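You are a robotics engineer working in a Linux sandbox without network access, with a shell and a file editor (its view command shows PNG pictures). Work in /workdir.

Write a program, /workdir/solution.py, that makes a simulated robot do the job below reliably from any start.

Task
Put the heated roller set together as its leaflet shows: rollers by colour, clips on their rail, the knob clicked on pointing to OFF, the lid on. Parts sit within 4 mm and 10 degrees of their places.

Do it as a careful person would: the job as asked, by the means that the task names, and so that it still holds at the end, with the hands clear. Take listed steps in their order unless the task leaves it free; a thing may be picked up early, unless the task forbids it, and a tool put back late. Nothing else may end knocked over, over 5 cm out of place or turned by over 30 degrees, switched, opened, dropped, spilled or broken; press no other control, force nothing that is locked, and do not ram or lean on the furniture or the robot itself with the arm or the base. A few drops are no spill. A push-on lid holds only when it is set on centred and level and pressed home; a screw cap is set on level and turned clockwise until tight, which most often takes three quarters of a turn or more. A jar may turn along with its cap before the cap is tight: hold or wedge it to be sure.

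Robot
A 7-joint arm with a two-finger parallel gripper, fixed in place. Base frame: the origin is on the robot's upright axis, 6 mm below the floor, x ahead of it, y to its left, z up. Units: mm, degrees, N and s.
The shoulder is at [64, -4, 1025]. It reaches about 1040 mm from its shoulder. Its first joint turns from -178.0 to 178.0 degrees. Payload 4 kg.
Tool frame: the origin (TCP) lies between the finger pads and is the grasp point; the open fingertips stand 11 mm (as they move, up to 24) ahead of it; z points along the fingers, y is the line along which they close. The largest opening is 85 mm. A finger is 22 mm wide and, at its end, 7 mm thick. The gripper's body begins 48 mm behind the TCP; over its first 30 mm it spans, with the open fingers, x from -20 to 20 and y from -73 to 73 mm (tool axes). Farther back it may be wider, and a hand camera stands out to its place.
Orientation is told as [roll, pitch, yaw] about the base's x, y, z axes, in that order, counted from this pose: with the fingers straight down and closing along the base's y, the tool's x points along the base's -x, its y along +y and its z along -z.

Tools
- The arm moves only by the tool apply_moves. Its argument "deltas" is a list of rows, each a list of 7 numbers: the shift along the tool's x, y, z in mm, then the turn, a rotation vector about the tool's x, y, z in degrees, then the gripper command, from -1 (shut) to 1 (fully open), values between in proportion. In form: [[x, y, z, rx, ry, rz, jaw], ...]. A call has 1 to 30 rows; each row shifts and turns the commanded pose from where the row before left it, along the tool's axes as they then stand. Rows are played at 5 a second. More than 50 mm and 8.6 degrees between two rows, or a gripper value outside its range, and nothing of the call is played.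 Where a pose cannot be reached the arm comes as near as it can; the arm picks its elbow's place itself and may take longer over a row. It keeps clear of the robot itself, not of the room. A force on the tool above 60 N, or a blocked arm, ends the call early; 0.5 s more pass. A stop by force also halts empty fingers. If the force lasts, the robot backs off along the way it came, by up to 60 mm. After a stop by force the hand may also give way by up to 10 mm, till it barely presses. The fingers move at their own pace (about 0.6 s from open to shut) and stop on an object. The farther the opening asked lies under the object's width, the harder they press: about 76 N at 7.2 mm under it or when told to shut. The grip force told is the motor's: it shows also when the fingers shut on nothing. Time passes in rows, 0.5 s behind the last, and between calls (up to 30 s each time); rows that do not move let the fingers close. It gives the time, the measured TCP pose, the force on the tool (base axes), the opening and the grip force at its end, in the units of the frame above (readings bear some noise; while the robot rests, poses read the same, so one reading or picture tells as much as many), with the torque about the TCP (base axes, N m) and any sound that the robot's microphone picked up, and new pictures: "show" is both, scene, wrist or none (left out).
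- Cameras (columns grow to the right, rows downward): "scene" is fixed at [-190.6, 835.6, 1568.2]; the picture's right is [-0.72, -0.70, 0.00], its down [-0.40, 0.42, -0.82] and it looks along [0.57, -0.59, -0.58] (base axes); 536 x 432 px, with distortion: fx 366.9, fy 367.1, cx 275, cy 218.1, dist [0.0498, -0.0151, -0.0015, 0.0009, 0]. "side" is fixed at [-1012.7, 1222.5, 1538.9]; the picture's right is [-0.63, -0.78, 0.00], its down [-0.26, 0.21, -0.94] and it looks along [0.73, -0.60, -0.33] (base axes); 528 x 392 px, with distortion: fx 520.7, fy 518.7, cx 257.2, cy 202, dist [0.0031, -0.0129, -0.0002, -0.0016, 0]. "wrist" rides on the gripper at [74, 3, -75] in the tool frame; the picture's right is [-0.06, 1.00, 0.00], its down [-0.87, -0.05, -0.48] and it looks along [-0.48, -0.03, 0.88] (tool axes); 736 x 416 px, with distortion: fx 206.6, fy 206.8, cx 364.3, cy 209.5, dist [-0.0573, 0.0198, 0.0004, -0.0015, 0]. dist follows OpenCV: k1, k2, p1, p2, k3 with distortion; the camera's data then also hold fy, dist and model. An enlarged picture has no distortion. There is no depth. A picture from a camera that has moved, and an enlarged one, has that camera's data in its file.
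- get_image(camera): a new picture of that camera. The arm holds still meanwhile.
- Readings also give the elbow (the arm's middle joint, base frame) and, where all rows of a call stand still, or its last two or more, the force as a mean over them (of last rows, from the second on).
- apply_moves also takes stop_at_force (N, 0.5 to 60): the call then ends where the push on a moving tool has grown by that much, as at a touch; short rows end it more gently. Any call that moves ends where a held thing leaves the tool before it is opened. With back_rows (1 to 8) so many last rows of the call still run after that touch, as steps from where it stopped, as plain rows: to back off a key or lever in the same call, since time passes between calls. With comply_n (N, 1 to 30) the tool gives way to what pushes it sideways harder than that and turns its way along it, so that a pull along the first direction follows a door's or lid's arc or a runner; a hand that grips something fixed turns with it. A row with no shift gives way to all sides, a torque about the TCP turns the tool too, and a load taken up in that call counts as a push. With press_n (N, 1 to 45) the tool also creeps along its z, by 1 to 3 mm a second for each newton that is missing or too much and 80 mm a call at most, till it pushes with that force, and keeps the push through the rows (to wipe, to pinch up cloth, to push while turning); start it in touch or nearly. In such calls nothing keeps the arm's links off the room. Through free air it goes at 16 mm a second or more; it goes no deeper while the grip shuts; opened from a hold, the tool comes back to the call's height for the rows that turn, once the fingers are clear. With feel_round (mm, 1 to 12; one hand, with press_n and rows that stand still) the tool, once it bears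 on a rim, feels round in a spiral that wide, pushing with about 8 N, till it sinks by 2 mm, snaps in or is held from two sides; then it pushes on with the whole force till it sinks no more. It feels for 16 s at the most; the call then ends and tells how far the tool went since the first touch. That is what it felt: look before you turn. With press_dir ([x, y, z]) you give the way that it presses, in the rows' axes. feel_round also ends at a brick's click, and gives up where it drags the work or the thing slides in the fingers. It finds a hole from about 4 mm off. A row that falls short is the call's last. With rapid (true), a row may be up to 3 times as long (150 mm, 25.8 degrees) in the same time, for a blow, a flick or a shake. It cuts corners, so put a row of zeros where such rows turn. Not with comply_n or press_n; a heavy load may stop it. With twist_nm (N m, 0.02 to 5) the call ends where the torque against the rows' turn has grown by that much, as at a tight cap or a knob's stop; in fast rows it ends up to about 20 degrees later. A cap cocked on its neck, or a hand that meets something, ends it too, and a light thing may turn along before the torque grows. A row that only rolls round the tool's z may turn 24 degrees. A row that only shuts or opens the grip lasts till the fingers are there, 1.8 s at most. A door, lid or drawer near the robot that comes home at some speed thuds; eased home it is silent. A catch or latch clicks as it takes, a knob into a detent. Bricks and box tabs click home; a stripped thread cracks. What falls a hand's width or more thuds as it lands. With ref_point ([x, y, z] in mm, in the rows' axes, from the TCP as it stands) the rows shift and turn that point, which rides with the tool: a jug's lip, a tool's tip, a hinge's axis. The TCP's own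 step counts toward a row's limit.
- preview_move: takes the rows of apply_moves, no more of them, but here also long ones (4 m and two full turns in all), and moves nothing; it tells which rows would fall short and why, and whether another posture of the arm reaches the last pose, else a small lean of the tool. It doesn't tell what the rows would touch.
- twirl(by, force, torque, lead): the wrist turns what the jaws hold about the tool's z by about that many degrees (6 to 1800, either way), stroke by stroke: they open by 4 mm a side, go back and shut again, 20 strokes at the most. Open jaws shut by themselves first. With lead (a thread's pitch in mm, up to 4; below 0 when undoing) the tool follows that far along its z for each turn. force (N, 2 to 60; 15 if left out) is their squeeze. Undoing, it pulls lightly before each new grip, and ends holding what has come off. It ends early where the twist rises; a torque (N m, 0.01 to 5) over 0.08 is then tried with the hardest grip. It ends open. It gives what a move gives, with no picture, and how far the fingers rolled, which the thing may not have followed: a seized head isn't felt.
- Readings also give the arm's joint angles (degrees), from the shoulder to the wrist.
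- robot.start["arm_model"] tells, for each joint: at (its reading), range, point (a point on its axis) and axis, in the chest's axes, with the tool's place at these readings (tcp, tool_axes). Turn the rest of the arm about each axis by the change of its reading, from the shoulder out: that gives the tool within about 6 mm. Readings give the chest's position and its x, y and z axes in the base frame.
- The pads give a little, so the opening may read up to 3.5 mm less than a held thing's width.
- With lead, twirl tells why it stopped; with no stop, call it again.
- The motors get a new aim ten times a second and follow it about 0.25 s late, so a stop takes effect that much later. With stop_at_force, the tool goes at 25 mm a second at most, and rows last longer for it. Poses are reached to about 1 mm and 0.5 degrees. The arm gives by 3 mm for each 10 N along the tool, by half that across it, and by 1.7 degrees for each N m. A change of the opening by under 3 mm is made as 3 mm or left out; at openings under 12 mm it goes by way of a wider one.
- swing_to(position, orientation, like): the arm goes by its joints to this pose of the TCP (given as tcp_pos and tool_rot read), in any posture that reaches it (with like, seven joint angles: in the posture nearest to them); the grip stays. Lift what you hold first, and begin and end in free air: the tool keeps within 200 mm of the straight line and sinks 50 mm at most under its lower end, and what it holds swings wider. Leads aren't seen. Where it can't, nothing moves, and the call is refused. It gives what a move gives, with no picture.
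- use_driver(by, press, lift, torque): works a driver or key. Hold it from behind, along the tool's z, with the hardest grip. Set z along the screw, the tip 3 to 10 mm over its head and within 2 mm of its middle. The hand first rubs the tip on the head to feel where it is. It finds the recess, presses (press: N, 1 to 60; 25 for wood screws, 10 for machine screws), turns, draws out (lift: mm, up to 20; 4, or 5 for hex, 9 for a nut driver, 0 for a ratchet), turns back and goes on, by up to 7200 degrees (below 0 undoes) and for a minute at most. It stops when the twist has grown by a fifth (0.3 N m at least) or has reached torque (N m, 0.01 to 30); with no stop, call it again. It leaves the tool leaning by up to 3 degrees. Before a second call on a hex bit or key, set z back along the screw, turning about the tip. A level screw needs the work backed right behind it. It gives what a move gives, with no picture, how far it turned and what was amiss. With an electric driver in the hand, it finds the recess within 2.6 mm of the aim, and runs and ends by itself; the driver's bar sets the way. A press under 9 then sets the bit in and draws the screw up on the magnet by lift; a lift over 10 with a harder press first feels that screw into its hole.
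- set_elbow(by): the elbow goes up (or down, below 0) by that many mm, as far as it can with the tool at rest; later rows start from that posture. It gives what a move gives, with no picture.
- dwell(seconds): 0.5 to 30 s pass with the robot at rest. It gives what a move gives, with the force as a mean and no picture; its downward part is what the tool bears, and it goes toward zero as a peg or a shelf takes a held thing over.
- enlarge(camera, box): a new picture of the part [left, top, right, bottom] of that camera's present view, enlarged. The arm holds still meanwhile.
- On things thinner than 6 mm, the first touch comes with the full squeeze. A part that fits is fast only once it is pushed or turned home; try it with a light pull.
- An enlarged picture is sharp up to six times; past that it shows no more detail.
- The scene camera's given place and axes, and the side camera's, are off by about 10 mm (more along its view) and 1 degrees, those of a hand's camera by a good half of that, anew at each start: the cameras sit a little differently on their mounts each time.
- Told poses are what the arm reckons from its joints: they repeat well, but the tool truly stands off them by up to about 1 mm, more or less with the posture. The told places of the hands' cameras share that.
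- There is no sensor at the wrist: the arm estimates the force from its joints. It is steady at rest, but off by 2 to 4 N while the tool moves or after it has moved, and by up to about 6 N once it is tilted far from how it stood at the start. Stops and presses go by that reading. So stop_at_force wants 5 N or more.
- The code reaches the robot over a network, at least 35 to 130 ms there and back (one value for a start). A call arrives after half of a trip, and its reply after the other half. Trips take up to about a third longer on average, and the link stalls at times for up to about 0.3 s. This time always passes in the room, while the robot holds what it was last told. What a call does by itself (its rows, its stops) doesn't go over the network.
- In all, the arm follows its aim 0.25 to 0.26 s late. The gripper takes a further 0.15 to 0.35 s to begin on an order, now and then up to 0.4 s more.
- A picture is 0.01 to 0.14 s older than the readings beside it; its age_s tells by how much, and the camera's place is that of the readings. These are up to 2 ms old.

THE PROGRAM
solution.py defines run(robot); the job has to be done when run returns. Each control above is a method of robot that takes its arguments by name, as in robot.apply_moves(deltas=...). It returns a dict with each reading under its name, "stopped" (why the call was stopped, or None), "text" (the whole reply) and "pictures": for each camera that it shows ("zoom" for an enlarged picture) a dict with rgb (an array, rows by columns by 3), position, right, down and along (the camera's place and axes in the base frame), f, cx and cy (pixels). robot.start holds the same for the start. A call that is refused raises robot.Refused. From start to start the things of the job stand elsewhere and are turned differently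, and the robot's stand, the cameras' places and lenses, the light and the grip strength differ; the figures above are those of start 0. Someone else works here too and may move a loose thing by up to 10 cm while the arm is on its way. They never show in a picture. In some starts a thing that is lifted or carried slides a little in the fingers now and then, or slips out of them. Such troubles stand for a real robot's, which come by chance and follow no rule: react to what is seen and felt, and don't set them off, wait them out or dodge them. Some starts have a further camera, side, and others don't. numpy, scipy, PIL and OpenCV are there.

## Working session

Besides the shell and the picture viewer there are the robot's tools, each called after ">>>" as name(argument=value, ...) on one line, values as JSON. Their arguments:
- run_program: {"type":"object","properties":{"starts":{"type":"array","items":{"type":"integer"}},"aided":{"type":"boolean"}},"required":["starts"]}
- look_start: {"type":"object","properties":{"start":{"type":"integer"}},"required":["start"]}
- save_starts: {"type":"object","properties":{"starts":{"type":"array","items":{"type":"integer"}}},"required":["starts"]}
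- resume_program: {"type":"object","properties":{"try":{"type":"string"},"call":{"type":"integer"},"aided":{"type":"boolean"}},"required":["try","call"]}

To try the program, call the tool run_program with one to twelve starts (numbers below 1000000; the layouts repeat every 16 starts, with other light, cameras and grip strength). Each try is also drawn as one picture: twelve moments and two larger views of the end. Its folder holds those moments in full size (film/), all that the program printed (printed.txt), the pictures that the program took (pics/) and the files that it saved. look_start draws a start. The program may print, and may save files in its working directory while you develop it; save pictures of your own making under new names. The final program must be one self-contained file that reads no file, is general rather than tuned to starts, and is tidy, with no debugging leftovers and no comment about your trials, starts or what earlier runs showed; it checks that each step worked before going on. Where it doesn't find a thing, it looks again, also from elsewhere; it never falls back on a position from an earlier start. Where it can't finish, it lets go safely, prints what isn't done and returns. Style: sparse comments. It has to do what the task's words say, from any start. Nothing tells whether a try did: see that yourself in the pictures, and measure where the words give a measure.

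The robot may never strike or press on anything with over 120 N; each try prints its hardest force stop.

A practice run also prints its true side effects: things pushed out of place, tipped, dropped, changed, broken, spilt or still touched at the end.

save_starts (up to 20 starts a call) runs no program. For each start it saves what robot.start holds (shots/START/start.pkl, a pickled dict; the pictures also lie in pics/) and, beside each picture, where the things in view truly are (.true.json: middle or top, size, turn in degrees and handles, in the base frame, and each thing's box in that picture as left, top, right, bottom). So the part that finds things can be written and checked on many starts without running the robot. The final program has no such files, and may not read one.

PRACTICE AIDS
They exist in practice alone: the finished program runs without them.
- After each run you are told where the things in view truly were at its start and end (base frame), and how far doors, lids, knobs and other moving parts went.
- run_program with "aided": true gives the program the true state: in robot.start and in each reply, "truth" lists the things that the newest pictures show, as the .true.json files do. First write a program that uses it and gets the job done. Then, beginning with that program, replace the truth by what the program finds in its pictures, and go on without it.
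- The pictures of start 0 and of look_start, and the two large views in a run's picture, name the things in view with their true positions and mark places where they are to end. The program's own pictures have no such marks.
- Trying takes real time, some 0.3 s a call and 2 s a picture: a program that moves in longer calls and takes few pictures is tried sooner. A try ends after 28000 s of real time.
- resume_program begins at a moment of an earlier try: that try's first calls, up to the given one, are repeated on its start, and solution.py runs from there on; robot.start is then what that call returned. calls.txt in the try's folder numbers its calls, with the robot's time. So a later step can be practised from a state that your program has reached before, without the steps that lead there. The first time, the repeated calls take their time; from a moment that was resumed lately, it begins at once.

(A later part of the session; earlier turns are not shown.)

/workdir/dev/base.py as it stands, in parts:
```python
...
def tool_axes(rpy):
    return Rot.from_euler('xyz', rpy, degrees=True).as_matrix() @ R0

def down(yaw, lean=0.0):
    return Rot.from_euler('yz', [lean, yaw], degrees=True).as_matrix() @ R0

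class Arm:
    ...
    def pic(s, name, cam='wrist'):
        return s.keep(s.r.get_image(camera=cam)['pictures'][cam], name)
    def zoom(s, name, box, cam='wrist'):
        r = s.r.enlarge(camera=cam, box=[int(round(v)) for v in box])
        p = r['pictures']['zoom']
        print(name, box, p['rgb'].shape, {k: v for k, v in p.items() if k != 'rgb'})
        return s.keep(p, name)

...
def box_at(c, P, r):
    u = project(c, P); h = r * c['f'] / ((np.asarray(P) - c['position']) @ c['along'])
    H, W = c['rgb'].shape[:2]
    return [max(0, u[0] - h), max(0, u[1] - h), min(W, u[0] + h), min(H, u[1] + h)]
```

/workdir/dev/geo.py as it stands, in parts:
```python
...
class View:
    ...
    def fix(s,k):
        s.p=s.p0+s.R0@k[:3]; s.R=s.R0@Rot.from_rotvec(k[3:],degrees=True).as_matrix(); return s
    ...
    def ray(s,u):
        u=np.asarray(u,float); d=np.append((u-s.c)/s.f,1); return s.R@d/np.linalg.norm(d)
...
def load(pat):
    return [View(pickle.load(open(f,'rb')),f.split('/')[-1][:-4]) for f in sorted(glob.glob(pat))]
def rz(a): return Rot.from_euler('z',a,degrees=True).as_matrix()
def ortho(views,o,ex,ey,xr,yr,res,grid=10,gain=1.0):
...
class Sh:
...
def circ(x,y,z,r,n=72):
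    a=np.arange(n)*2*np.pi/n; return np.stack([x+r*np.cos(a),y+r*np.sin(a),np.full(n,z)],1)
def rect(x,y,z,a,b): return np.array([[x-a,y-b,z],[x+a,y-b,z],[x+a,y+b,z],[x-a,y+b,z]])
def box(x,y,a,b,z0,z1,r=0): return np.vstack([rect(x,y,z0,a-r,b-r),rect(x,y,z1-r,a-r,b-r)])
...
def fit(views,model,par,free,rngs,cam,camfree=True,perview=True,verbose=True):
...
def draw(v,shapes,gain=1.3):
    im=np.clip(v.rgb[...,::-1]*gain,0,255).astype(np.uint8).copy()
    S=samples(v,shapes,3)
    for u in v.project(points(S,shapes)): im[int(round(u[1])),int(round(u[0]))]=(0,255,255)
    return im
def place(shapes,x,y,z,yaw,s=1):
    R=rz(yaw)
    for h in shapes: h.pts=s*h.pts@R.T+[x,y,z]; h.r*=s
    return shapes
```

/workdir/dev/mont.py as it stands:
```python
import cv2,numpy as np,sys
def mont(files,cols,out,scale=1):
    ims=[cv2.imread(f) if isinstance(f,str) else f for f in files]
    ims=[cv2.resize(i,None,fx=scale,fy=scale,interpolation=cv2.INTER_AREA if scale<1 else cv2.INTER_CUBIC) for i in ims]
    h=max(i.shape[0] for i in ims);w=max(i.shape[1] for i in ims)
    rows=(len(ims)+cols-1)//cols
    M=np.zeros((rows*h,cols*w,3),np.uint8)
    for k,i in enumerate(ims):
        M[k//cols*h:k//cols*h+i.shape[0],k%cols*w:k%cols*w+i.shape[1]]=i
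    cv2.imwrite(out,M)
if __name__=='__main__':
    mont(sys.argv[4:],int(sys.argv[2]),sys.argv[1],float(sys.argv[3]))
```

View /workdir/pics/a.png

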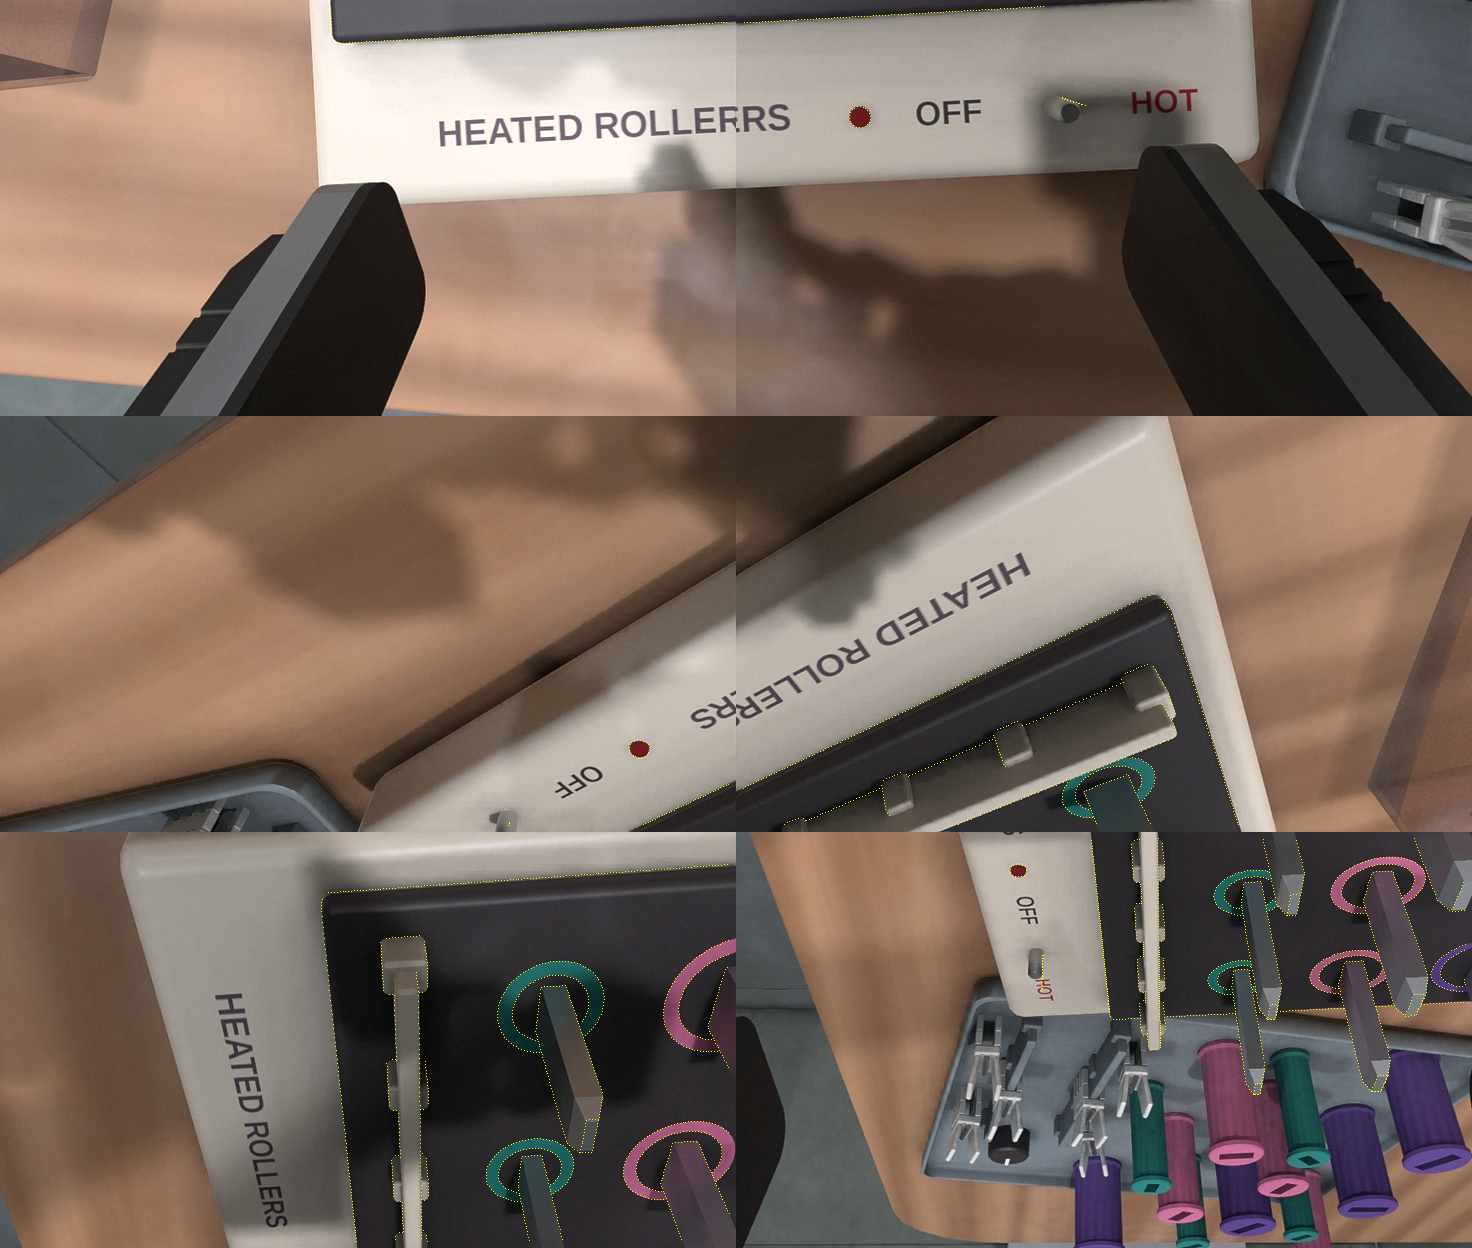

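```bash
cd /workdir/dev; cat > t3.py <<'E'
from geo import *
from mont import mont
import json
hp,cam=pickle.load(open('h2.pkl','rb')); s=hp['pitch']/56
print(s,{k:round(float((v-(22 if k in('y0','y1','y2','dy','ry','ly','sy') else 0))/s),2) for k,v in hp.items()})
O=np.array([hp['x'],hp['y'],hp['z']])+rz(hp['yaw'])[:,1]*22
V=load('/workdir/runs/003_start0/heater?_*.pkl')+load('/workdir/runs/003_start0/trayT_0[01].pkl')
par=dict(sx=70,sy=-125,sr=3,sh=5,bx=126,by=-27,bb=117,bz=-38,br=4,bt=-8.5)
def model(p):
    return place([Sh(np.vstack([circ(p['sx'],p['sy'],z,p['sr']) for z in (-8.4,p['sh'])]),'any'),Sh(circ(p['sx'],p['sy'],p['sh'],p['sr']),'any',solid=False),Sh(box(0,p['by'],p['bx'],p['bb'],p['bz'],-8.5,p['br']),'any',p['br']),Sh(box(0,-9.25,113.3,88.6,-8,0))],*O,hp['yaw'],s)
par,_=fit(V,model,par,[k for k in par if k!='bt'],[12,8,5,3],cam,camfree=False,perview=False)
ims=[draw(V[i],model(par)) for i in (3,4)]
T=json.load(open('/workdir/shots/0/pics/000_scene.true.json'))['things']
V=load('/workdir/runs/003_start0/trayT_*.pkl')+load('/workdir/runs/003_start0/clip?_*.pkl')
par=dict(z=644,L=60,r0=18,r1=14.5,r2=11.5,a0=12,a1=9,a2=7,b0=4.6,b1=4.1,b2=3.6,ft=3,fd=1.5)
for i,t in enumerate(T[1:13]): par.update({f'x_{i}':t['centre'][0],f'y_{i}':t['centre'][1],f'w_{i}':t['yaw']})
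def model(p):
    out=[]
    for i in range(12):
        j=i//4;c=['purple','pink','teal'][j];r=p[f'r{j}'];L=p['L']
        cyl=lambda r,a,b:np.vstack([circ(0,0,a,r,48),circ(0,0,b,r,48)])
        out+=place([Sh(cyl(r,L-p['ft'],L),c),Sh(cyl(r,0,p['ft']),c),Sh(cyl(r-p['fd'],0.5,L-.5),c),Sh(rect(0,0,L,p[f'a{j}'],p[f'b{j}']),'dark',solid=False)],p[f'x_{i}'],p[f'y_{i}'],p['z'],p[f'w_{i}'],s)
    return out
par,_=fit(V,model,par,list(par),[8,4,3],cam,camfree=False,perview=False)
ims+=[draw(V[i],model(par)) for i in (1,7)]
par=dict(z=644,a=11,b=6.3,h0=20,h1=23.5,wa=9.5,wb0=5.8,wb1=8.3,wt=2.4,H=39.5,lb=7,li=4.5,lt=5.6,lu=3.1)
C=[(488,276,114),(517,244,109),(515,205,105)]
for i,t in enumerate(C): par.update({f'x_{i}':t[0],f'y_{i}':t[1],f'w_{i}':t[2],f'z_{i}':644.3})
def model(p):
    out=[]
    for i in range(len(C)):
        sh=[Sh(box(0,0,p['a'],p['b'],p['h0']+.7,p['h1'],.7),'light',.7)]
        for g in(-1,1):
            t=p['wt']/2
            sh+=[Sh(np.vstack([rect(0,g*(p['wb0']-t),p['h1'],p['wa']-.9,t-.9),rect(0,g*(p['wb1']-t),p['H']-.9,p['wa']-.9,t-.9)]),'light',.9)]
            sh+=[Sh(np.vstack([rect(0,g*(p['lb']+p['li'])/2,0.3,p['a']-.3,(p['lb']-p['li'])/2-.3),rect(0,g*(p['lt']+p['lu'])/2,p['h0'],p['a']-.3,(p['lt']-p['lu'])/2-.3)]),'light',.3)]
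        out+=place(sh,p[f'x_{i}'],p[f'y_{i}'],p[f'z_{i}'],p[f'w_{i}'],s)
    return out
par,_=fit(V,model,par,list(par),[8,5,4,3],cam,camfree=False,perview=False)
ims+=[draw(V[i],model(par)) for i in (6,8)]
mont(ims,2,'/workdir/pics/a.png')
print([v.name for v in V])
E
time python3 t3.py
```

```text
0.8569815044246526 {'x': 564.64, 'y': 556.77, 'z': 793.83, 'yaw': -60.44, 'pitch': 56.0, 'y0': 52.02, 'y1': 0.0, 'y2': -44.03, 'r0': 19.51, 'r1': 16.03, 'r2': 13.03, 'w': 3.68, 'a0': 11.33, 'a1': 8.38, 'a2': 6.39, 'b0': 4.01, 'b1': 3.49, 'b2': 2.98, 'hp': 46.81, 'ch': 1.73, 'hc': 5.22, 'dx': 113.34, 'dy': -9.27, 'db': 88.66, 'dz': -8.63, 'ry': -80.07, 'ra': 103.85, 'rb': 2.43, 'rh': 19.72, 'bx': 126.02, 'by': 0.0, 'bb': 117.27, 'bz': -44.34, 'sx': 71.99, 'sy': -122.68, 'sr': -0.1, 'sh': 8.42, 'bay': 34.0, 'ka': 3.84, 'kb': 4.97, 'kh': 11.79, 'lx': 17.97, 'ly': -124.99, 'lr': 2.76, 'lh': -7.34}
12 1683 0.578 [ 1.000e-02 -1.480e+00  1.377e+01  2.400e-01 -2.700e-01 -1.000e-02]
8 1615 0.483 [ 1.000e-02 -1.480e+00  1.377e+01  2.400e-01 -2.700e-01 -1.000e-02]
5 1617 0.456 [ 1.000e-02 -1.480e+00  1.377e+01  2.400e-01 -2.700e-01 -1.000e-02]
3 1602 0.361 [ 1.000e-02 -1.480e+00  1.377e+01  2.400e-01 -2.700e-01 -1.000e-02]
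{'sx': 69.5, 'sy': -125.01, 'sr': 2.82, 'sh': 2.06, 'bx': 126.52, 'by': -26.83, 'bb': 117.42, 'bz': -35.23, 'br': 8.4, 'bt': -8.5}
{'heaterC': [0.0, 0.0, 0.0, 0.0, 0.0, 0.0], 'heaterF': [0.0, 0.0, 0.0, 0.0, 0.0, 0.0], 'heaterS': [0.0, 0.0, 0.0, 0.0, 0.0, 0.0], 'heaterT': [0.0, 0.0, 0.0, 0.0, 0.0, 0.0], 'trayT': [0.0, 0.0, 0.0, 0.0, 0.0, 0.0]}
8 2348 0.543 [ 1.000e-02 -1.480e+00  1.377e+01  2.400e-01 -2.700e-01 -1.000e-02]
4 1667 0.378 [ 1.000e-02 -1.480e+00  1.377e+01  2.400e-01 -2.700e-01 -1.000e-02]
3 1611 0.321 [ 1.000e-02 -1.480e+00  1.377e+01  2.400e-01 -2.700e-01 -1.000e-02]
{'z': 644.17, 'L': 59.4, 'r0': 17.8, 'r1': 14.23, 'r2': 11.38, 'a0': 11.9, 'a1': 8.91, 'a2': 6.93, 'b0': 4.4, 'b1': 3.88, 'b2': 3.42, 'ft': 5.01, 'fd': -0.08, 'x_0': 708.74, 'y_0': 293.53, 'w_0': 31.26, 'x_1': 632.57, 'y_1': 154.44, 'w_1': 155.48, 'x_2': 676.05, 'y_2': 236.49, 'w_2': -96.31, 'x_3': 682.99, 'y_3': 357.82, 'w_3': 83.94, 'x_4': 597.09, 'y_4': 314.87, 'w_4': -140.14, 'x_5': 757.55, 'y_5': 208.62, 'w_5': 157.45, 'x_6': 646.71, 'y_6': 293.92, 'w_6': 99.44, 'x_7': 629.9, 'y_7': 234.2, 'w_7': 95.61, 'x_8': 714.55, 'y_8': 239.03, 'w_8': -97.63, 'x_9': 590.5, 'y_9': 261.1, 'w_9': 117.0, 'x_10': 629.66, 'y_10': 327.96, 'w_10': -17.47, 'x_11': 672.35, 'y_11': 193.41, 'w_11': -106.03}
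{'clipF': [0.0, 0.0, 0.0, 0.0, 0.0, 0.0], 'clipS': [0.0, 0.0, 0.0, 0.0, 0.0, 0.0], 'clipT': [0.0, 0.0, 0.0, 0.0, 0.0, 0.0], 'trayT': [0.0, 0.0, 0.0, 0.0, 0.0, 0.0]}
8 1511 0.932 [ 1.000e-02 -1.480e+00  1.377e+01  2.400e-01 -2.700e-01 -1.000e-02]
5 1382 0.608 [ 1.000e-02 -1.480e+00  1.377e+01  2.400e-01 -2.700e-01 -1.000e-02]
4 1380 0.53 [ 1.000e-02 -1.480e+00  1.377e+01  2.400e-01 -2.700e-01 -1.000e-02]
3 1340 0.456 [ 1.000e-02 -1.480e+00  1.377e+01  2.400e-01 -2.700e-01 -1.000e-02]
{'z': 644.0, 'a': 11.1, 'b': 6.18, 'h0': 18.02, 'h1': 21.83, 'wa': 9.12, 'wb0': 6.07, 'wb1': 8.42, 'wt': 2.73, 'H': 38.96, 'lb': 6.3, 'li': 3.23, 'lt': 6.59, 'lu': 3.17, 'x_0': 488.4, 'y_0': 277.13, 'w_0': 114.2, 'z_0': 644.34, 'x_1': 517.2, 'y_1': 245.38, 'w_1': 108.9, 'z_1': 646.1, 'x_2': 515.49, 'y_2': 205.5, 'w_2': 104.9, 'z_2': 644.44}
{'clipF': [0.0, 0.0, 0.0, 0.0, 0.0, 0.0], 'clipS': [0.0, 0.0, 0.0, 0.0, 0.0, 0.0], 'clipT': [0.0, 0.0, 0.0, 0.0, 0.0, 0.0], 'trayT': [0.0, 0.0, 0.0, 0.0, 0.0, 0.0]}
['trayT_00', 'trayT_01', 'trayT_02', 'trayT_10', 'trayT_11', 'trayT_12', 'clipF_00', 'clipF_10', 'clipS_00', 'clipS_01', 'clipT_00', 'clipT_01']
real	0m16.121s
user	0m15.878s
sys	0m0.199s
```

View /workdir/pics/a.png

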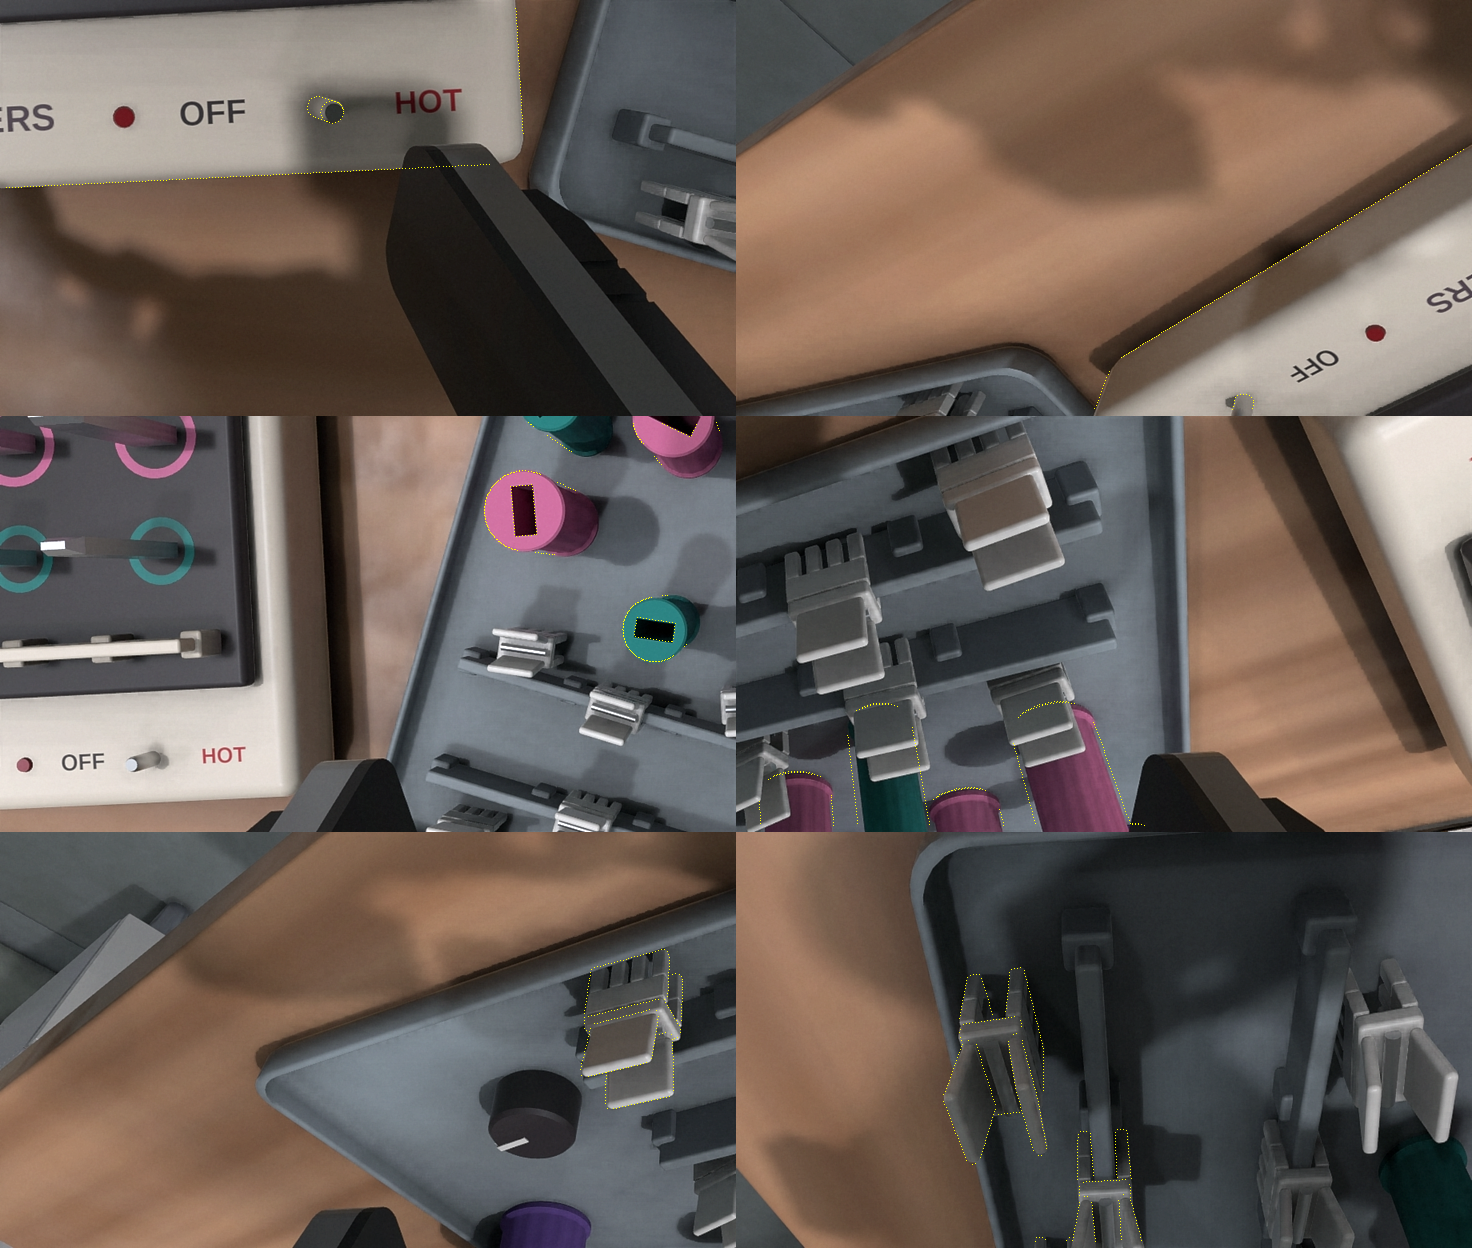

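```bash
cd /workdir/dev; cat > t4.py <<'E'
from geo import *
from mont import mont
import json
hp,cam=pickle.load(open('h2.pkl','rb')); s=hp['pitch']/56
T=json.load(open('/workdir/shots/0/pics/000_scene.true.json'))['things']
V=load('/workdir/runs/003_start0/trayT_*.pkl')+load('/workdir/runs/003_start0/clip?_*.pkl')+load('/workdir/runs/003_start0/heater[FS]_01.pkl')
for v in V: v.fix(cam)
D={v.name:v for v in V}
def tri(obs):
    A=0;b=0
    for v,u in obs:
        d=v.ray(u);M=np.eye(3)-np.outer(d,d);A=A+M;b=b+M@v.p
    return np.linalg.solve(A,b)
par=dict(z=644,L=60,r0=18,r1=14.5,r2=11.5,a0=12,a1=9,a2=7,b0=4.5,b1=4.,b2=3.5,ft=2.5,fd=1.5)
for i,t in enumerate(T[1:13]): par.update({f'x_{i}':t['centre'][0]-.3,f'y_{i}':t['centre'][1]+.7,f'w_{i}':t['yaw']})
cyl=lambda r,a,b:np.vstack([circ(0,0,a,r,48),circ(0,0,b,r,48)])
def model(p):
    out=[]
    for i in range(12):
        j=i//4;c=['purple','pink','teal'][j];r=p[f'r{j}'];L=p['L']
        out+=place([Sh(cyl(r,L-p['ft'],L),c),Sh(cyl(r,0,p['ft']),c),Sh(cyl(r-p['fd'],3,L-3),c),Sh(rect(0,0,L,p[f'a{j}'],p[f'b{j}']),'dark',solid=False)],p[f'x_{i}'],p[f'y_{i}'],p['z'],p[f'w_{i}'],s)
    return out
par,_=fit(V,model,par,[k for k in par if '_' in k],[6,4],cam,camfree=False,perview=False,verbose=0)
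par,_=fit(V,model,par,list(par),[4,3],cam,camfree=False)
ims=[draw(V[i],model(par)) for i in (9,12)]
v=D['clipF_00']; d=v.ray([532,302]); P=v.p+d*(656-v.p[2])/d[2]; print(P)
par=dict(x=P[0],y=P[1],z=644.2,w=-55,r=13,h=14,p0=2,p1=12.5,pw=1.2,ph=.5)
def model(p):
    return place([Sh(cyl(p['r'],0,p['h']),'dark'),Sh(box((p['p0']+p['p1'])/2,0,(p['p1']-p['p0'])/2,p['pw'],p['h'],p['h']+p['ph']),'light',solid=False)],p['x'],p['y'],p['z'],p['w'],s)
par,_=fit(V[:12],model,par,[k for k in par if k not in('z','pw','ph')],[20,12,8],cam,camfree=False,perview=False,verbose=0)
par,_=fit(V[:12],model,par,list(par),[5,3],cam,camfree=False)
ims+=[draw(V[i],model(par)) for i in (6,)]
V=load('/workdir/runs/003_start0/lid[01].pkl')
for v in V: v.fix(cam)
print('corner top',tri([(V[0],[189,659-416]),(V[1],[890-736,1005-832])]),tri([(V[0],[544,487-416]),(V[1],[1358-736,988-832])]),tri([(V[0],[490,728-416]),(V[1],[1171-736,1186-832])]))
P=tri([(V[0],[364,571-416]),(V[1],[1142-736,1006-832])]);print(P)
par=dict(x=P[0],y=P[1],z=640,w=-65,a=117,b=92,h=76,ha=35,hb=8,hh=94,r=3,t=2.5)
def model(p):
    return place([Sh(box(0,0,p['a'],p['b'],0,p['h']),'dark',solid=False),Sh(rect(0,0,0,p['a']-p['t'],p['b']-p['t']),'light',solid=False),Sh(box(0,0,p['ha'],p['hb'],p['h']+1,p['hh'],p['r']),'any',p['r'])],p['x'],p['y'],p['z'],p['w'],s)
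par,_=fit(V,model,par,[k for k in par if k not in('z','r','t')],[15,8,5,3],cam,camfree=False,perview=False,verbose=0)
ims+=[draw(V[i],model(par)) for i in (0,1)]
c=pickle.load(open('/workdir/runs/003_start0/tray.pkl','rb'))
Rt=Rot.from_euler('xyz',c['rot'],degrees=True).as_matrix()@np.diag([-1,1,-1.])
ims+=[ortho([D['trayT_01'],D['trayT_02'],D['trayT_11'],D['trayT_12']],c['tcp']+11*Rt[:,0],Rt[:,1],Rt[:,2],(-73,73),(-55,25),0.2,gain=2.5)]
mont(ims,2,'/workdir/pics/a.png')
E
time python3 t4.py | cut -c1-330
```

```text
{'z': 644.0, 'L': 60.0, 'r0': 18.0, 'r1': 14.5, 'r2': 11.5, 'a0': 12.0, 'a1': 9.0, 'a2': 7.0, 'b0': 4.5, 'b1': 4.0, 'b2': 3.5, 'ft': 2.5, 'fd': 1.5, 'x_0': 708.67, 'y_0': 293.57, 'w_0': 31.4, 'x_1': 632.86, 'y_1': 155.34, 'w_1': 151.35, 'x_2': 675.88, 'y_2': 236.49, 'w_2': -96.36, 'x_3': 683.02, 'y_3': 358.25, 'w_3': 83.71, 'x_4
{'clipF': [0.0, 0.0, 0.0, 0.0, 0.0, 0.0], 'clipS': [0.0, 0.0, 0.0, 0.0, 0.0, 0.0], 'clipT': [0.0, 0.0, 0.0, 0.0, 0.0, 0.0], 'heaterF': [0.0, 0.0, 0.0, 0.0, 0.0, 0.0], 'heaterS': [0.0, 0.0, 0.0, 0.0, 0.0, 0.0], 'trayT': [0.0, 0.0, 0.0, 0.0, 0.0, 0.0]}
4 3344 0.251 [ 1.000e-02 -1.480e+00  1.377e+01  2.400e-01 -2.700e-01 -1.000e-02]
3 3249 0.216 [ 1.000e-02 -1.480e+00  1.377e+01  2.400e-01 -2.700e-01 -1.000e-02]
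{'z': 644.19, 'L': 59.65, 'r0': 17.87, 'r1': 14.41, 'r2': 11.38, 'a0': 11.89, 'a1': 8.89, 'a2': 6.91, 'b0': 4.4, 'b1': 3.88, 'b2': 3.42, 'ft': 4.27, 'fd': 1.35, 'x_0': 708.96, 'y_0': 293.74, 'w_0': 31.26, 'x_1': 632.99, 'y_1': 154.96, 'w_1': 155.04, 'x_2': 676.27, 'y_2': 236.79, 'w_2': -96.4, 'x_3': 683.29, 'y_3': 357.97, 'w_3':
{'clipF': [-0.11, -0.08, 0.02, 0.03, -0.03, 0.01], 'clipS': [-0.06, 0.08, -0.06, -0.04, -0.0, 0.01], 'clipT': [-0.06, -0.16, 0.01, 0.04, -0.01, -0.0], 'heaterF': [-0.08, -0.03, -0.1, 0.01, -0.08, -0.04], 'heaterS': [-0.05, 0.05, -0.03, -0.06, -0.03, 0.01], 'trayT': [-0.03, -0.17, 0.12, 0.07, -0.01, 0.01]}
[562.29320455 169.81846711 656.        ]
{'x': 560.37, 'y': 170.61, 'z': 644.2, 'w': -64.76, 'r': 13.49, 'h': 15.83, 'p0': 2.84, 'p1': 13.94, 'pw': 1.2, 'ph': 0.5}
{'clipF': [0.0, 0.0, 0.0, 0.0, 0.0, 0.0], 'clipS': [0.0, 0.0, 0.0, 0.0, 0.0, 0.0], 'clipT': [0.0, 0.0, 0.0, 0.0, 0.0, 0.0], 'trayT': [0.0, 0.0, 0.0, 0.0, 0.0, 0.0]}
5 288 0.27 [ 1.000e-02 -1.480e+00  1.377e+01  2.400e-01 -2.700e-01 -1.000e-02]
3 288 0.238 [ 1.000e-02 -1.480e+00  1.377e+01  2.400e-01 -2.700e-01 -1.000e-02]
{'x': 560.47, 'y': 170.51, 'z': 644.14, 'w': -66.51, 'r': 13.58, 'h': 15.56, 'p0': 2.66, 'p1': 12.96, 'pw': 1.2, 'ph': 1.39}
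{'clipF': [-0.08, -0.07, -0.02, 0.02, -0.02, 0.01], 'clipS': [-0.04, 0.11, -0.01, -0.03, -0.01, 0.01], 'clipT': [-0.01, -0.06, 0.01, 0.01, -0.0, -0.01], 'trayT': [-0.06, -0.11, 0.05, 0.04, -0.02, 0.0]}
corner top [239.238401   767.25300894 701.75229912] [465.37680961 638.49265005 692.73617272] [313.80563312 580.0308124  700.40350955]
[350.28435074 703.58355955 717.84202836]
{'x': 349.86, 'y': 703.63, 'z': 640.0, 'w': -67.96, 'a': 118.3, 'b': 93.24, 'h': 74.32, 'ha': 34.22, 'hb': 8.67, 'hh': 99.36, 'r': 3.0, 't': 2.5}
{'lid0': [0.0, 0.0, 0.0, 0.0, 0.0, 0.0], 'lid1': [0.0, 0.0, 0.0, 0.0, 0.0, 0.0]}
real	0m18.325s
user	0m18.177s
sys	0m0.124s
```

View /workdir/pics/a.png

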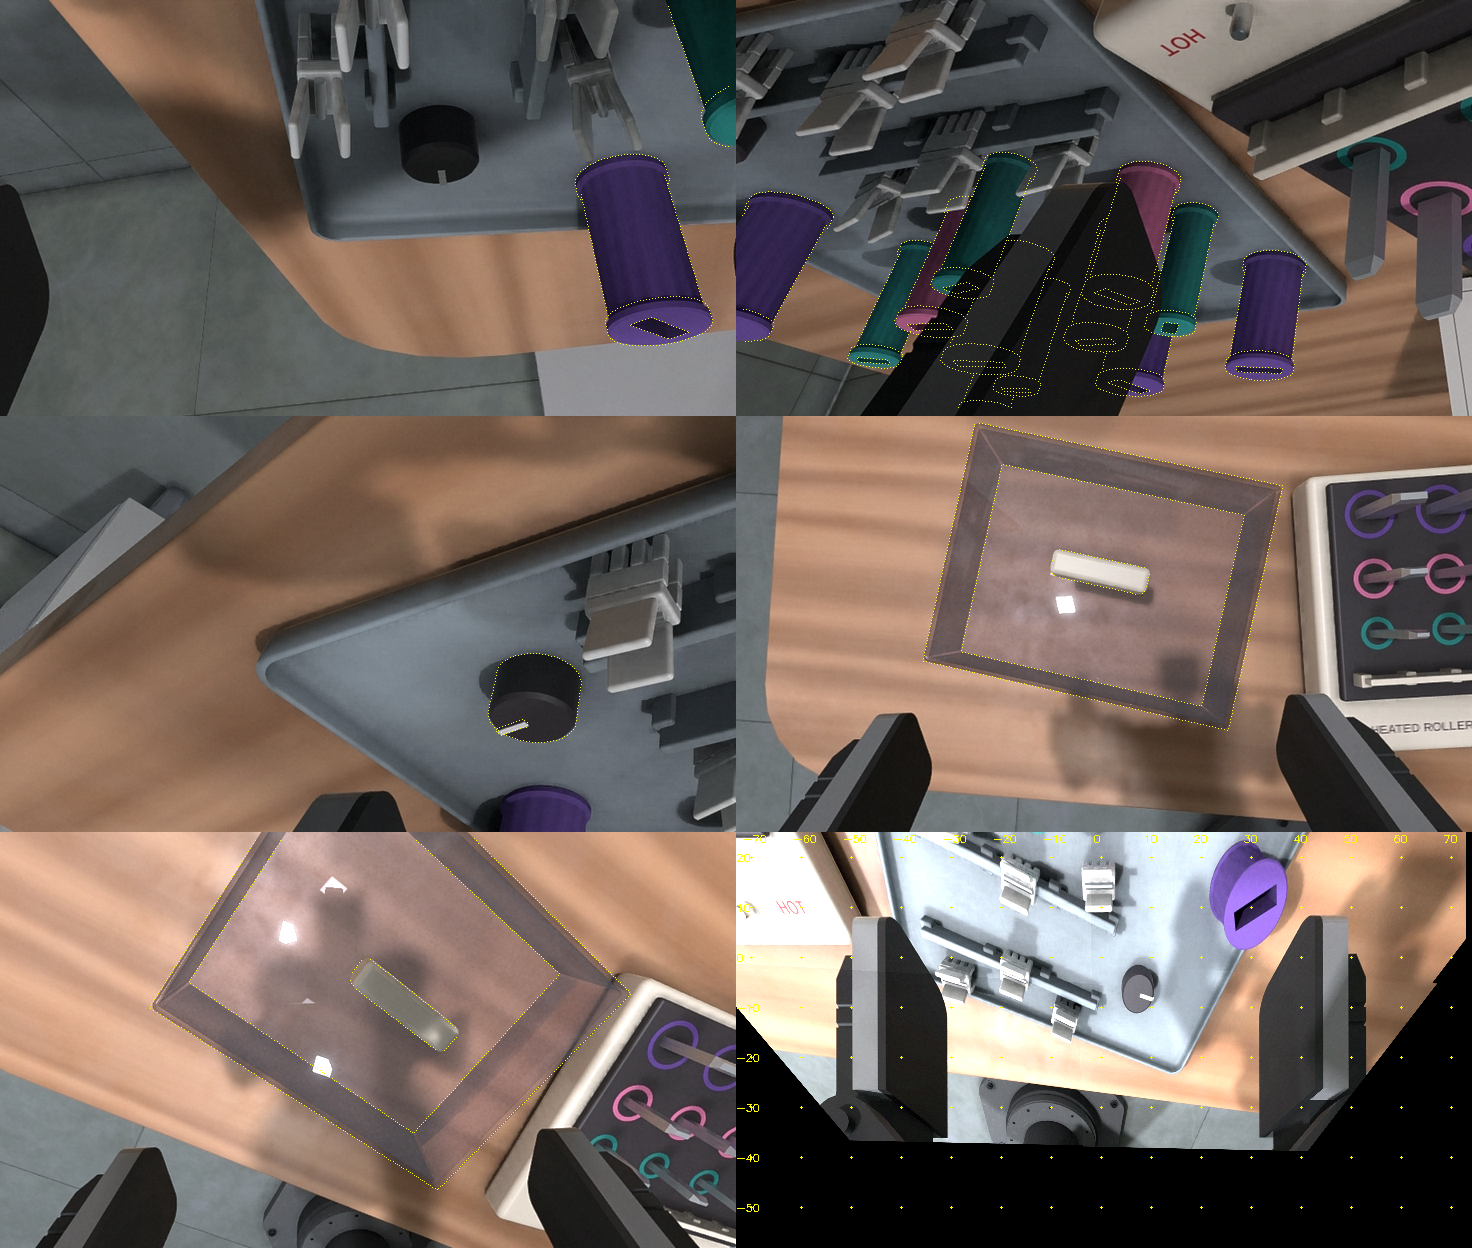

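```bash
cd /workdir
cat dev/base.py > solution.py; cat >> solution.py <<'E'

def rz(a): return Rot.from_euler('z', a, degrees=True).as_matrix()
def err(a):
    L = a.last
    return (np.array(L['tcp_pos']) - a.p).round(2), Rot.from_matrix(tool_axes(L['tool_rot']) @ a.R.T).as_rotvec(degrees=True).round(2)

def run(robot):
    import builtins
    a = Arm(robot)
    s = 0.857; yaw = -51.8; Rh = rz(yaw); O = np.array([483.89, 477.14, 680.3]) + 22 * Rh[:, 1]; ez = np.array([0, 0, 1.])
    a.last = robot.swing_to(position=[420, 300, 1020], orientation=[0, 0, -142], like=[40, 20, 0, 90, 0, 70, 0])
    def raw(rows, **kw):
        a.last = L = robot.apply_moves(deltas=rows, show='none', **kw)
        print('raw', rows[0], len(rows), L['tcp_pos'], L['tool_rot'], L['wrist_force'], L['grip_width'], L['grip_force'], L['clock'], L['stopped'], [l for l in L['text'].split('\n') if not l.startswith(('clock','tcp_pos','tool_rot','wrist_f','torque','grip_','joint','elbow','chest'))])
    def go(p, R=None, jaw=None, **kw):
        a.go(p, R, jaw, show='none', **kw); print('    err', *err(a))
    go([600, 300, 850], down(-180))
    for k in range(3): raw([[0, 0, 0, 0, 0, 0, 1]])
    raw([[0, 0, 0, 0, 0, 0, 1]] * 10)
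    for k in range(4): raw([[0.3, 0, 0, 0, 0, 0, 1]])
    for k in range(4): raw([[-0.3, 0, 0, 0, 0, 0, 1]])
    for k in range(2): raw([[0, 0, 0, 0.3, 0, 0, 1]])
    for k in range(3): raw([[0, 0, 20, 0, 0, 0, 0]])
    for k in range(3): raw([[0, 0, -20, 0, 0, 0, 0]] + [[0, 0, 0, 0, 0, 0, 0]] * 3)
    # roller
    P = np.array([683.29, 357.97, 644.2 + 60 * s]); w = 83.9
    ty = w - 180 - 45
    go(P + 70 * ez, down(ty), 46); go(a.p)
    go(P + 7 * ez, step=15); go(a.p)
    go(a.p, jaw=27, hold=3)
    go(P + 110 * ez, step=25)
    c = a.pic('inhand')
    Q = O + s * Rh @ [84, 52, 60]
    go(Q + 62 * ez, down(ty + yaw - w + 180)); go(Q + 52 * ez); go(a.p)
    c = a.pic('hover'); a.zoom('hoverz', box_at(c, Q + 25 * ez, 38))
    go(Q + 3 * ez, step=5, stop_at_force=7)
    go(a.p, jaw=37, hold=3); go(Q + 70 * ez)
    # clip
    P = np.array([488.4, 277.13, 644.3 + 39 * s]); w = 114.2
    go(P + 140 * ez, down(w - 270), 28); go(P + 50 * ez); go(P + 14 * ez, step=10); go(a.p)
    go(a.p, jaw=12.5, hold=3); go(P + 130 * ez, step=25)
    Q = O + s * Rh @ [85, -80, 41]
    go(Q + 80 * ez, down(yaw - 90)); go(Q + 34 * ez); go(a.p)
    c = a.pic('chover'); a.zoom('choverz', box_at(c, Q + 3 * ez, 25))
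    go(Q + 10 * ez, step=5, stop_at_force=7)
    go(a.p, jaw=21, hold=3); go(Q + 90 * ez)
    # knob
    P = np.array([560.47, 170.51, 644.2 + 16 * s]); w = -65.5
    go(P + 150 * ez, down(-230), 38); go(P + 50 * ez); go(P + 14 * ez, step=10); go(a.p)
    go(a.p, jaw=16, hold=3); go(P + 130 * ez, step=25)
    Q = O + s * Rh @ [70, -125, -8.5 + 16]
    go(Q + 90 * ez, down(-230 + yaw + 180 - w)); go(Q + 30 * ez); go(a.p)
    c = a.pic('khover'); a.zoom('khoverz', box_at(c, Q + 3 * ez, 25))
    go(Q + 10 * ez, step=2, stop_at_force=6)
    for k in range(3): raw([[0, 0, 0, 0, 0, 0, a.jaw]] * 8, press_n=[10, 25, 40][k])
    a.zoom('kpress', box_at(c, Q + 3 * ez, 25))
    go(np.array(a.last['tcp_pos']), jaw=34, hold=3); go(Q + 50 * ez)
    c = a.pic('kdone'); a.zoom('kdonez', box_at(c, Q + 3 * ez, 35))
    go(Q + 150 * ez)
    # lid
    P = np.array([349.86, 703.63, 640 + 98 * s]); w = -68
    go(P + 110 * ez, down(w - 90, 15), 40)
    c = a.pic('lidA'); a.zoom('lidAz', box_at(c, P - 30 * ez, 110))
    go(P + 40 * ez); c = a.pic('lidB'); a.zoom('lidBz', box_at(c, P - 10 * ez, 30))
    go(P + 9 * ez + 6 * rz(w - 90)[:, 0], step=10); go(a.p)
    go(a.p, jaw=0, hold=3); go(a.p + 110 * ez, step=20)
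    c = a.pic('lidC')
    Q = O + s * Rh @ [0, -9.25, -8.5 + 98] + 9 * ez + 6 * rz(yaw - 90)[:, 0]
    go(Q + 75 * ez, down(yaw - 90, 15), step=25); go(Q + 14 * ez, step=5, stop_at_force=7); go(a.p)
    c = a.pic('lidD'); a.zoom('lidDz', box_at(c, Q - 50 * ez, 100))
    go(Q - 6 * ez, step=3, stop_at_force=7)
    go(np.array(a.last['tcp_pos']), jaw=34, hold=3); go(Q + 100 * ez)
    c = a.pic('lidE'); a.zoom('lidEz', box_at(c, Q - 60 * ez, 110))
E
```

```text
(no output)
```

>>> run_program(starts=[0], aided=true)

```text
start 0: the program crashed; ended at 103 s after 76 calls; force stops 0; side effects: hr base is still touched; picture: runs/005_start0/film.png
truly, at the start (base frame, mm): roller heater middle [483.0, 476.0, 680.0], turned -52.0 degrees; large hair roller middle [709.0, 293.0, 669.0], turned 31.0 degrees; large hair roller middle [633.0, 154.0, 669.0], turned 155.0 degrees; large hair roller middle [676.0, 236.0, 669.0], turned -96.0 degrees; large hair roller middle [683.0, 357.0, 669.0], turned 84.0 degrees; medium hair roller middle [598.0, 314.0, 669.0], turned -140.0 degrees; medium hair roller middle [758.0, 208.0, 669.0], turned 158.0 degrees; medium hair roller middle [647.0, 293.0, 669.0], turned 99.0 degrees; medium hair roller middle [630.0, 233.0, 669.0], turned 95.0 degrees; small hair roller middle [715.0, 238.0, 669.0], turned -98.0 degrees; small hair roller middle [591.0, 260.0, 669.0], turned 117.0 degrees; small hair roller middle [630.0, 327.0, 669.0], turned -18.0 degrees; small hair roller middle [672.0, 193.0, 669.0], turned -106.0 degrees; roller clip middle [488.0, 276.0, 661.0], turned 114.0 degrees; roller clip middle [517.0, 244.0, 662.0], turned 109.0 degrees; roller clip middle [515.0, 205.0, 661.0], turned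 105.0 degrees
truly, at the end (base frame, mm): roller heater middle [485.0, 481.0, 680.0], turned -52.0 degrees; large hair roller middle [709.0, 293.0, 669.0], turned 31.0 degrees; large hair roller middle [633.0, 154.0, 669.0], turned 155.0 degrees; large hair roller middle [676.0, 236.0, 669.0], turned -96.0 degrees; large hair roller middle [582.0, 465.0, 705.0], turned 128.0 degrees; medium hair roller middle [598.0, 314.0, 669.0], turned -140.0 degrees; medium hair roller middle [758.0, 208.0, 669.0], turned 158.0 degrees; medium hair roller middle [647.0, 293.0, 669.0], turned 99.0 degrees; medium hair roller middle [630.0, 233.0, 669.0], turned 95.0 degrees; small hair roller middle [715.0, 238.0, 669.0], turned -98.0 degrees; small hair roller middle [591.0, 260.0, 669.0], turned 117.0 degrees; small hair roller middle [630.0, 327.0, 669.0], turned -18.0 degrees; small hair roller middle [672.0, 193.0, 669.0], turned -106.0 degrees; roller clip middle [493.0, 397.0, 698.0], turned 128.0 degrees; roller clip middle [517.0, 244.0, 662.0], turned 109.0 degrees; roller clip middle [515.0, 205.0, 661.0], turned 105.0 degrees
]"]
    err [ 0.8 -0.2 -0.4] [ 2.38 -1.11 27.2 ]
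go [454.1 377.4 736.7] -> [444.3, 356.3, 700.2] [2.7, -0.1, -9.1] F [0.4, -5.0, -1.0] T [0.22, 0.09, 0.03] w 34.3 0.1 q [80.7, 84.4, 82.4, 94.5, -87.7, 82.0, -175.5] t 99.7 None ['out of reach, approached as far as the arm can: row 1 (row 1: joint 7 at its end (1 is at the shoulder); short by 11.0 mm and 7.0 degrees)', "joints allow a turn about the tool's z of: [0.0, -350.0]"]
    err [ -9.79 -21.05 -36.53] [ 2.48 -1.14 27.2 ]
kdonez [np.float64(343.6913803542032), np.float64(197.1928287489865), np.float64(470.80385305745773), np.float64(324.305301452241)] (416, 736, 3) {'position': array([370.2, 367. , 774.4]), 'right': array([0.2145, 0.9754, 0.0506]), 'down': array([ 0.8504, -0.2121,  0.4816]), 'along': array([ 0.4805, -0.0603, -0.875 ]), 'f': 659.1, 'cx': 225.1, 'cy': 40.4, 'age_s': 0.049}
go [454.1 377.4 836.7] -> [444.3, 356.2, 700.2] [2.7, -0.1, -9.1] F [0.3, -4.9, -0.9] T [0.22, 0.09, 0.03] w 34.3 0.0 q [80.7, 84.4, 82.4, 94.6, -87.7, 82.1, -175.5] t 100.8 None ['out of reach, approached as far as the arm can: row 1 (row 1: joint 7 at its end (1 is at the shoulder); short by 35.0 mm and 7.0 degrees)', "joints allow a turn about the tool's z of: [0.0, -350.0]"]
    err [  -9.79  -21.15 -136.53] [ 2.48 -1.14 27.2 ]
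go [349.9 703.6 834. ] -> [444.2, 355.9, 699.9] [2.6, -0.1, -9.1] F [-0.2, -3.5, 0.1] T [0.04, 0.07, 0.06] w 40.0 0.1 q [80.7, 84.4, 82.4, 94.5, -87.6, 82.1, -175.6] t 102.2 None ['out of reach, approached as far as the arm can: row 1 (row 1: joint 7 at its end (1 is at the shoulder); short by 20.0 mm and 8.0 degrees)', "joints allow a turn about the tool's z of: [0.0, -350.0]"]
    err [  94.34 -347.73 -134.09] [-19.78  -5.73 147.42]
Traceback (most recent call last):
  File "solution.py", line 124, in run
    c = a.pic('lidA'); a.zoom('lidAz', box_at(c, P - 30 * ez, 110))
                       ~~~~~~^^^^^^^^^^^^^^^^^^^^^^^^^^^^^^^^^^^^^^
  File "solution.py", line 44, in zoom
    r = s.r.enlarge(camera=cam, box=[int(round(v)) for v in box])
Refused: 181046 is not a number from 0 to 736
```

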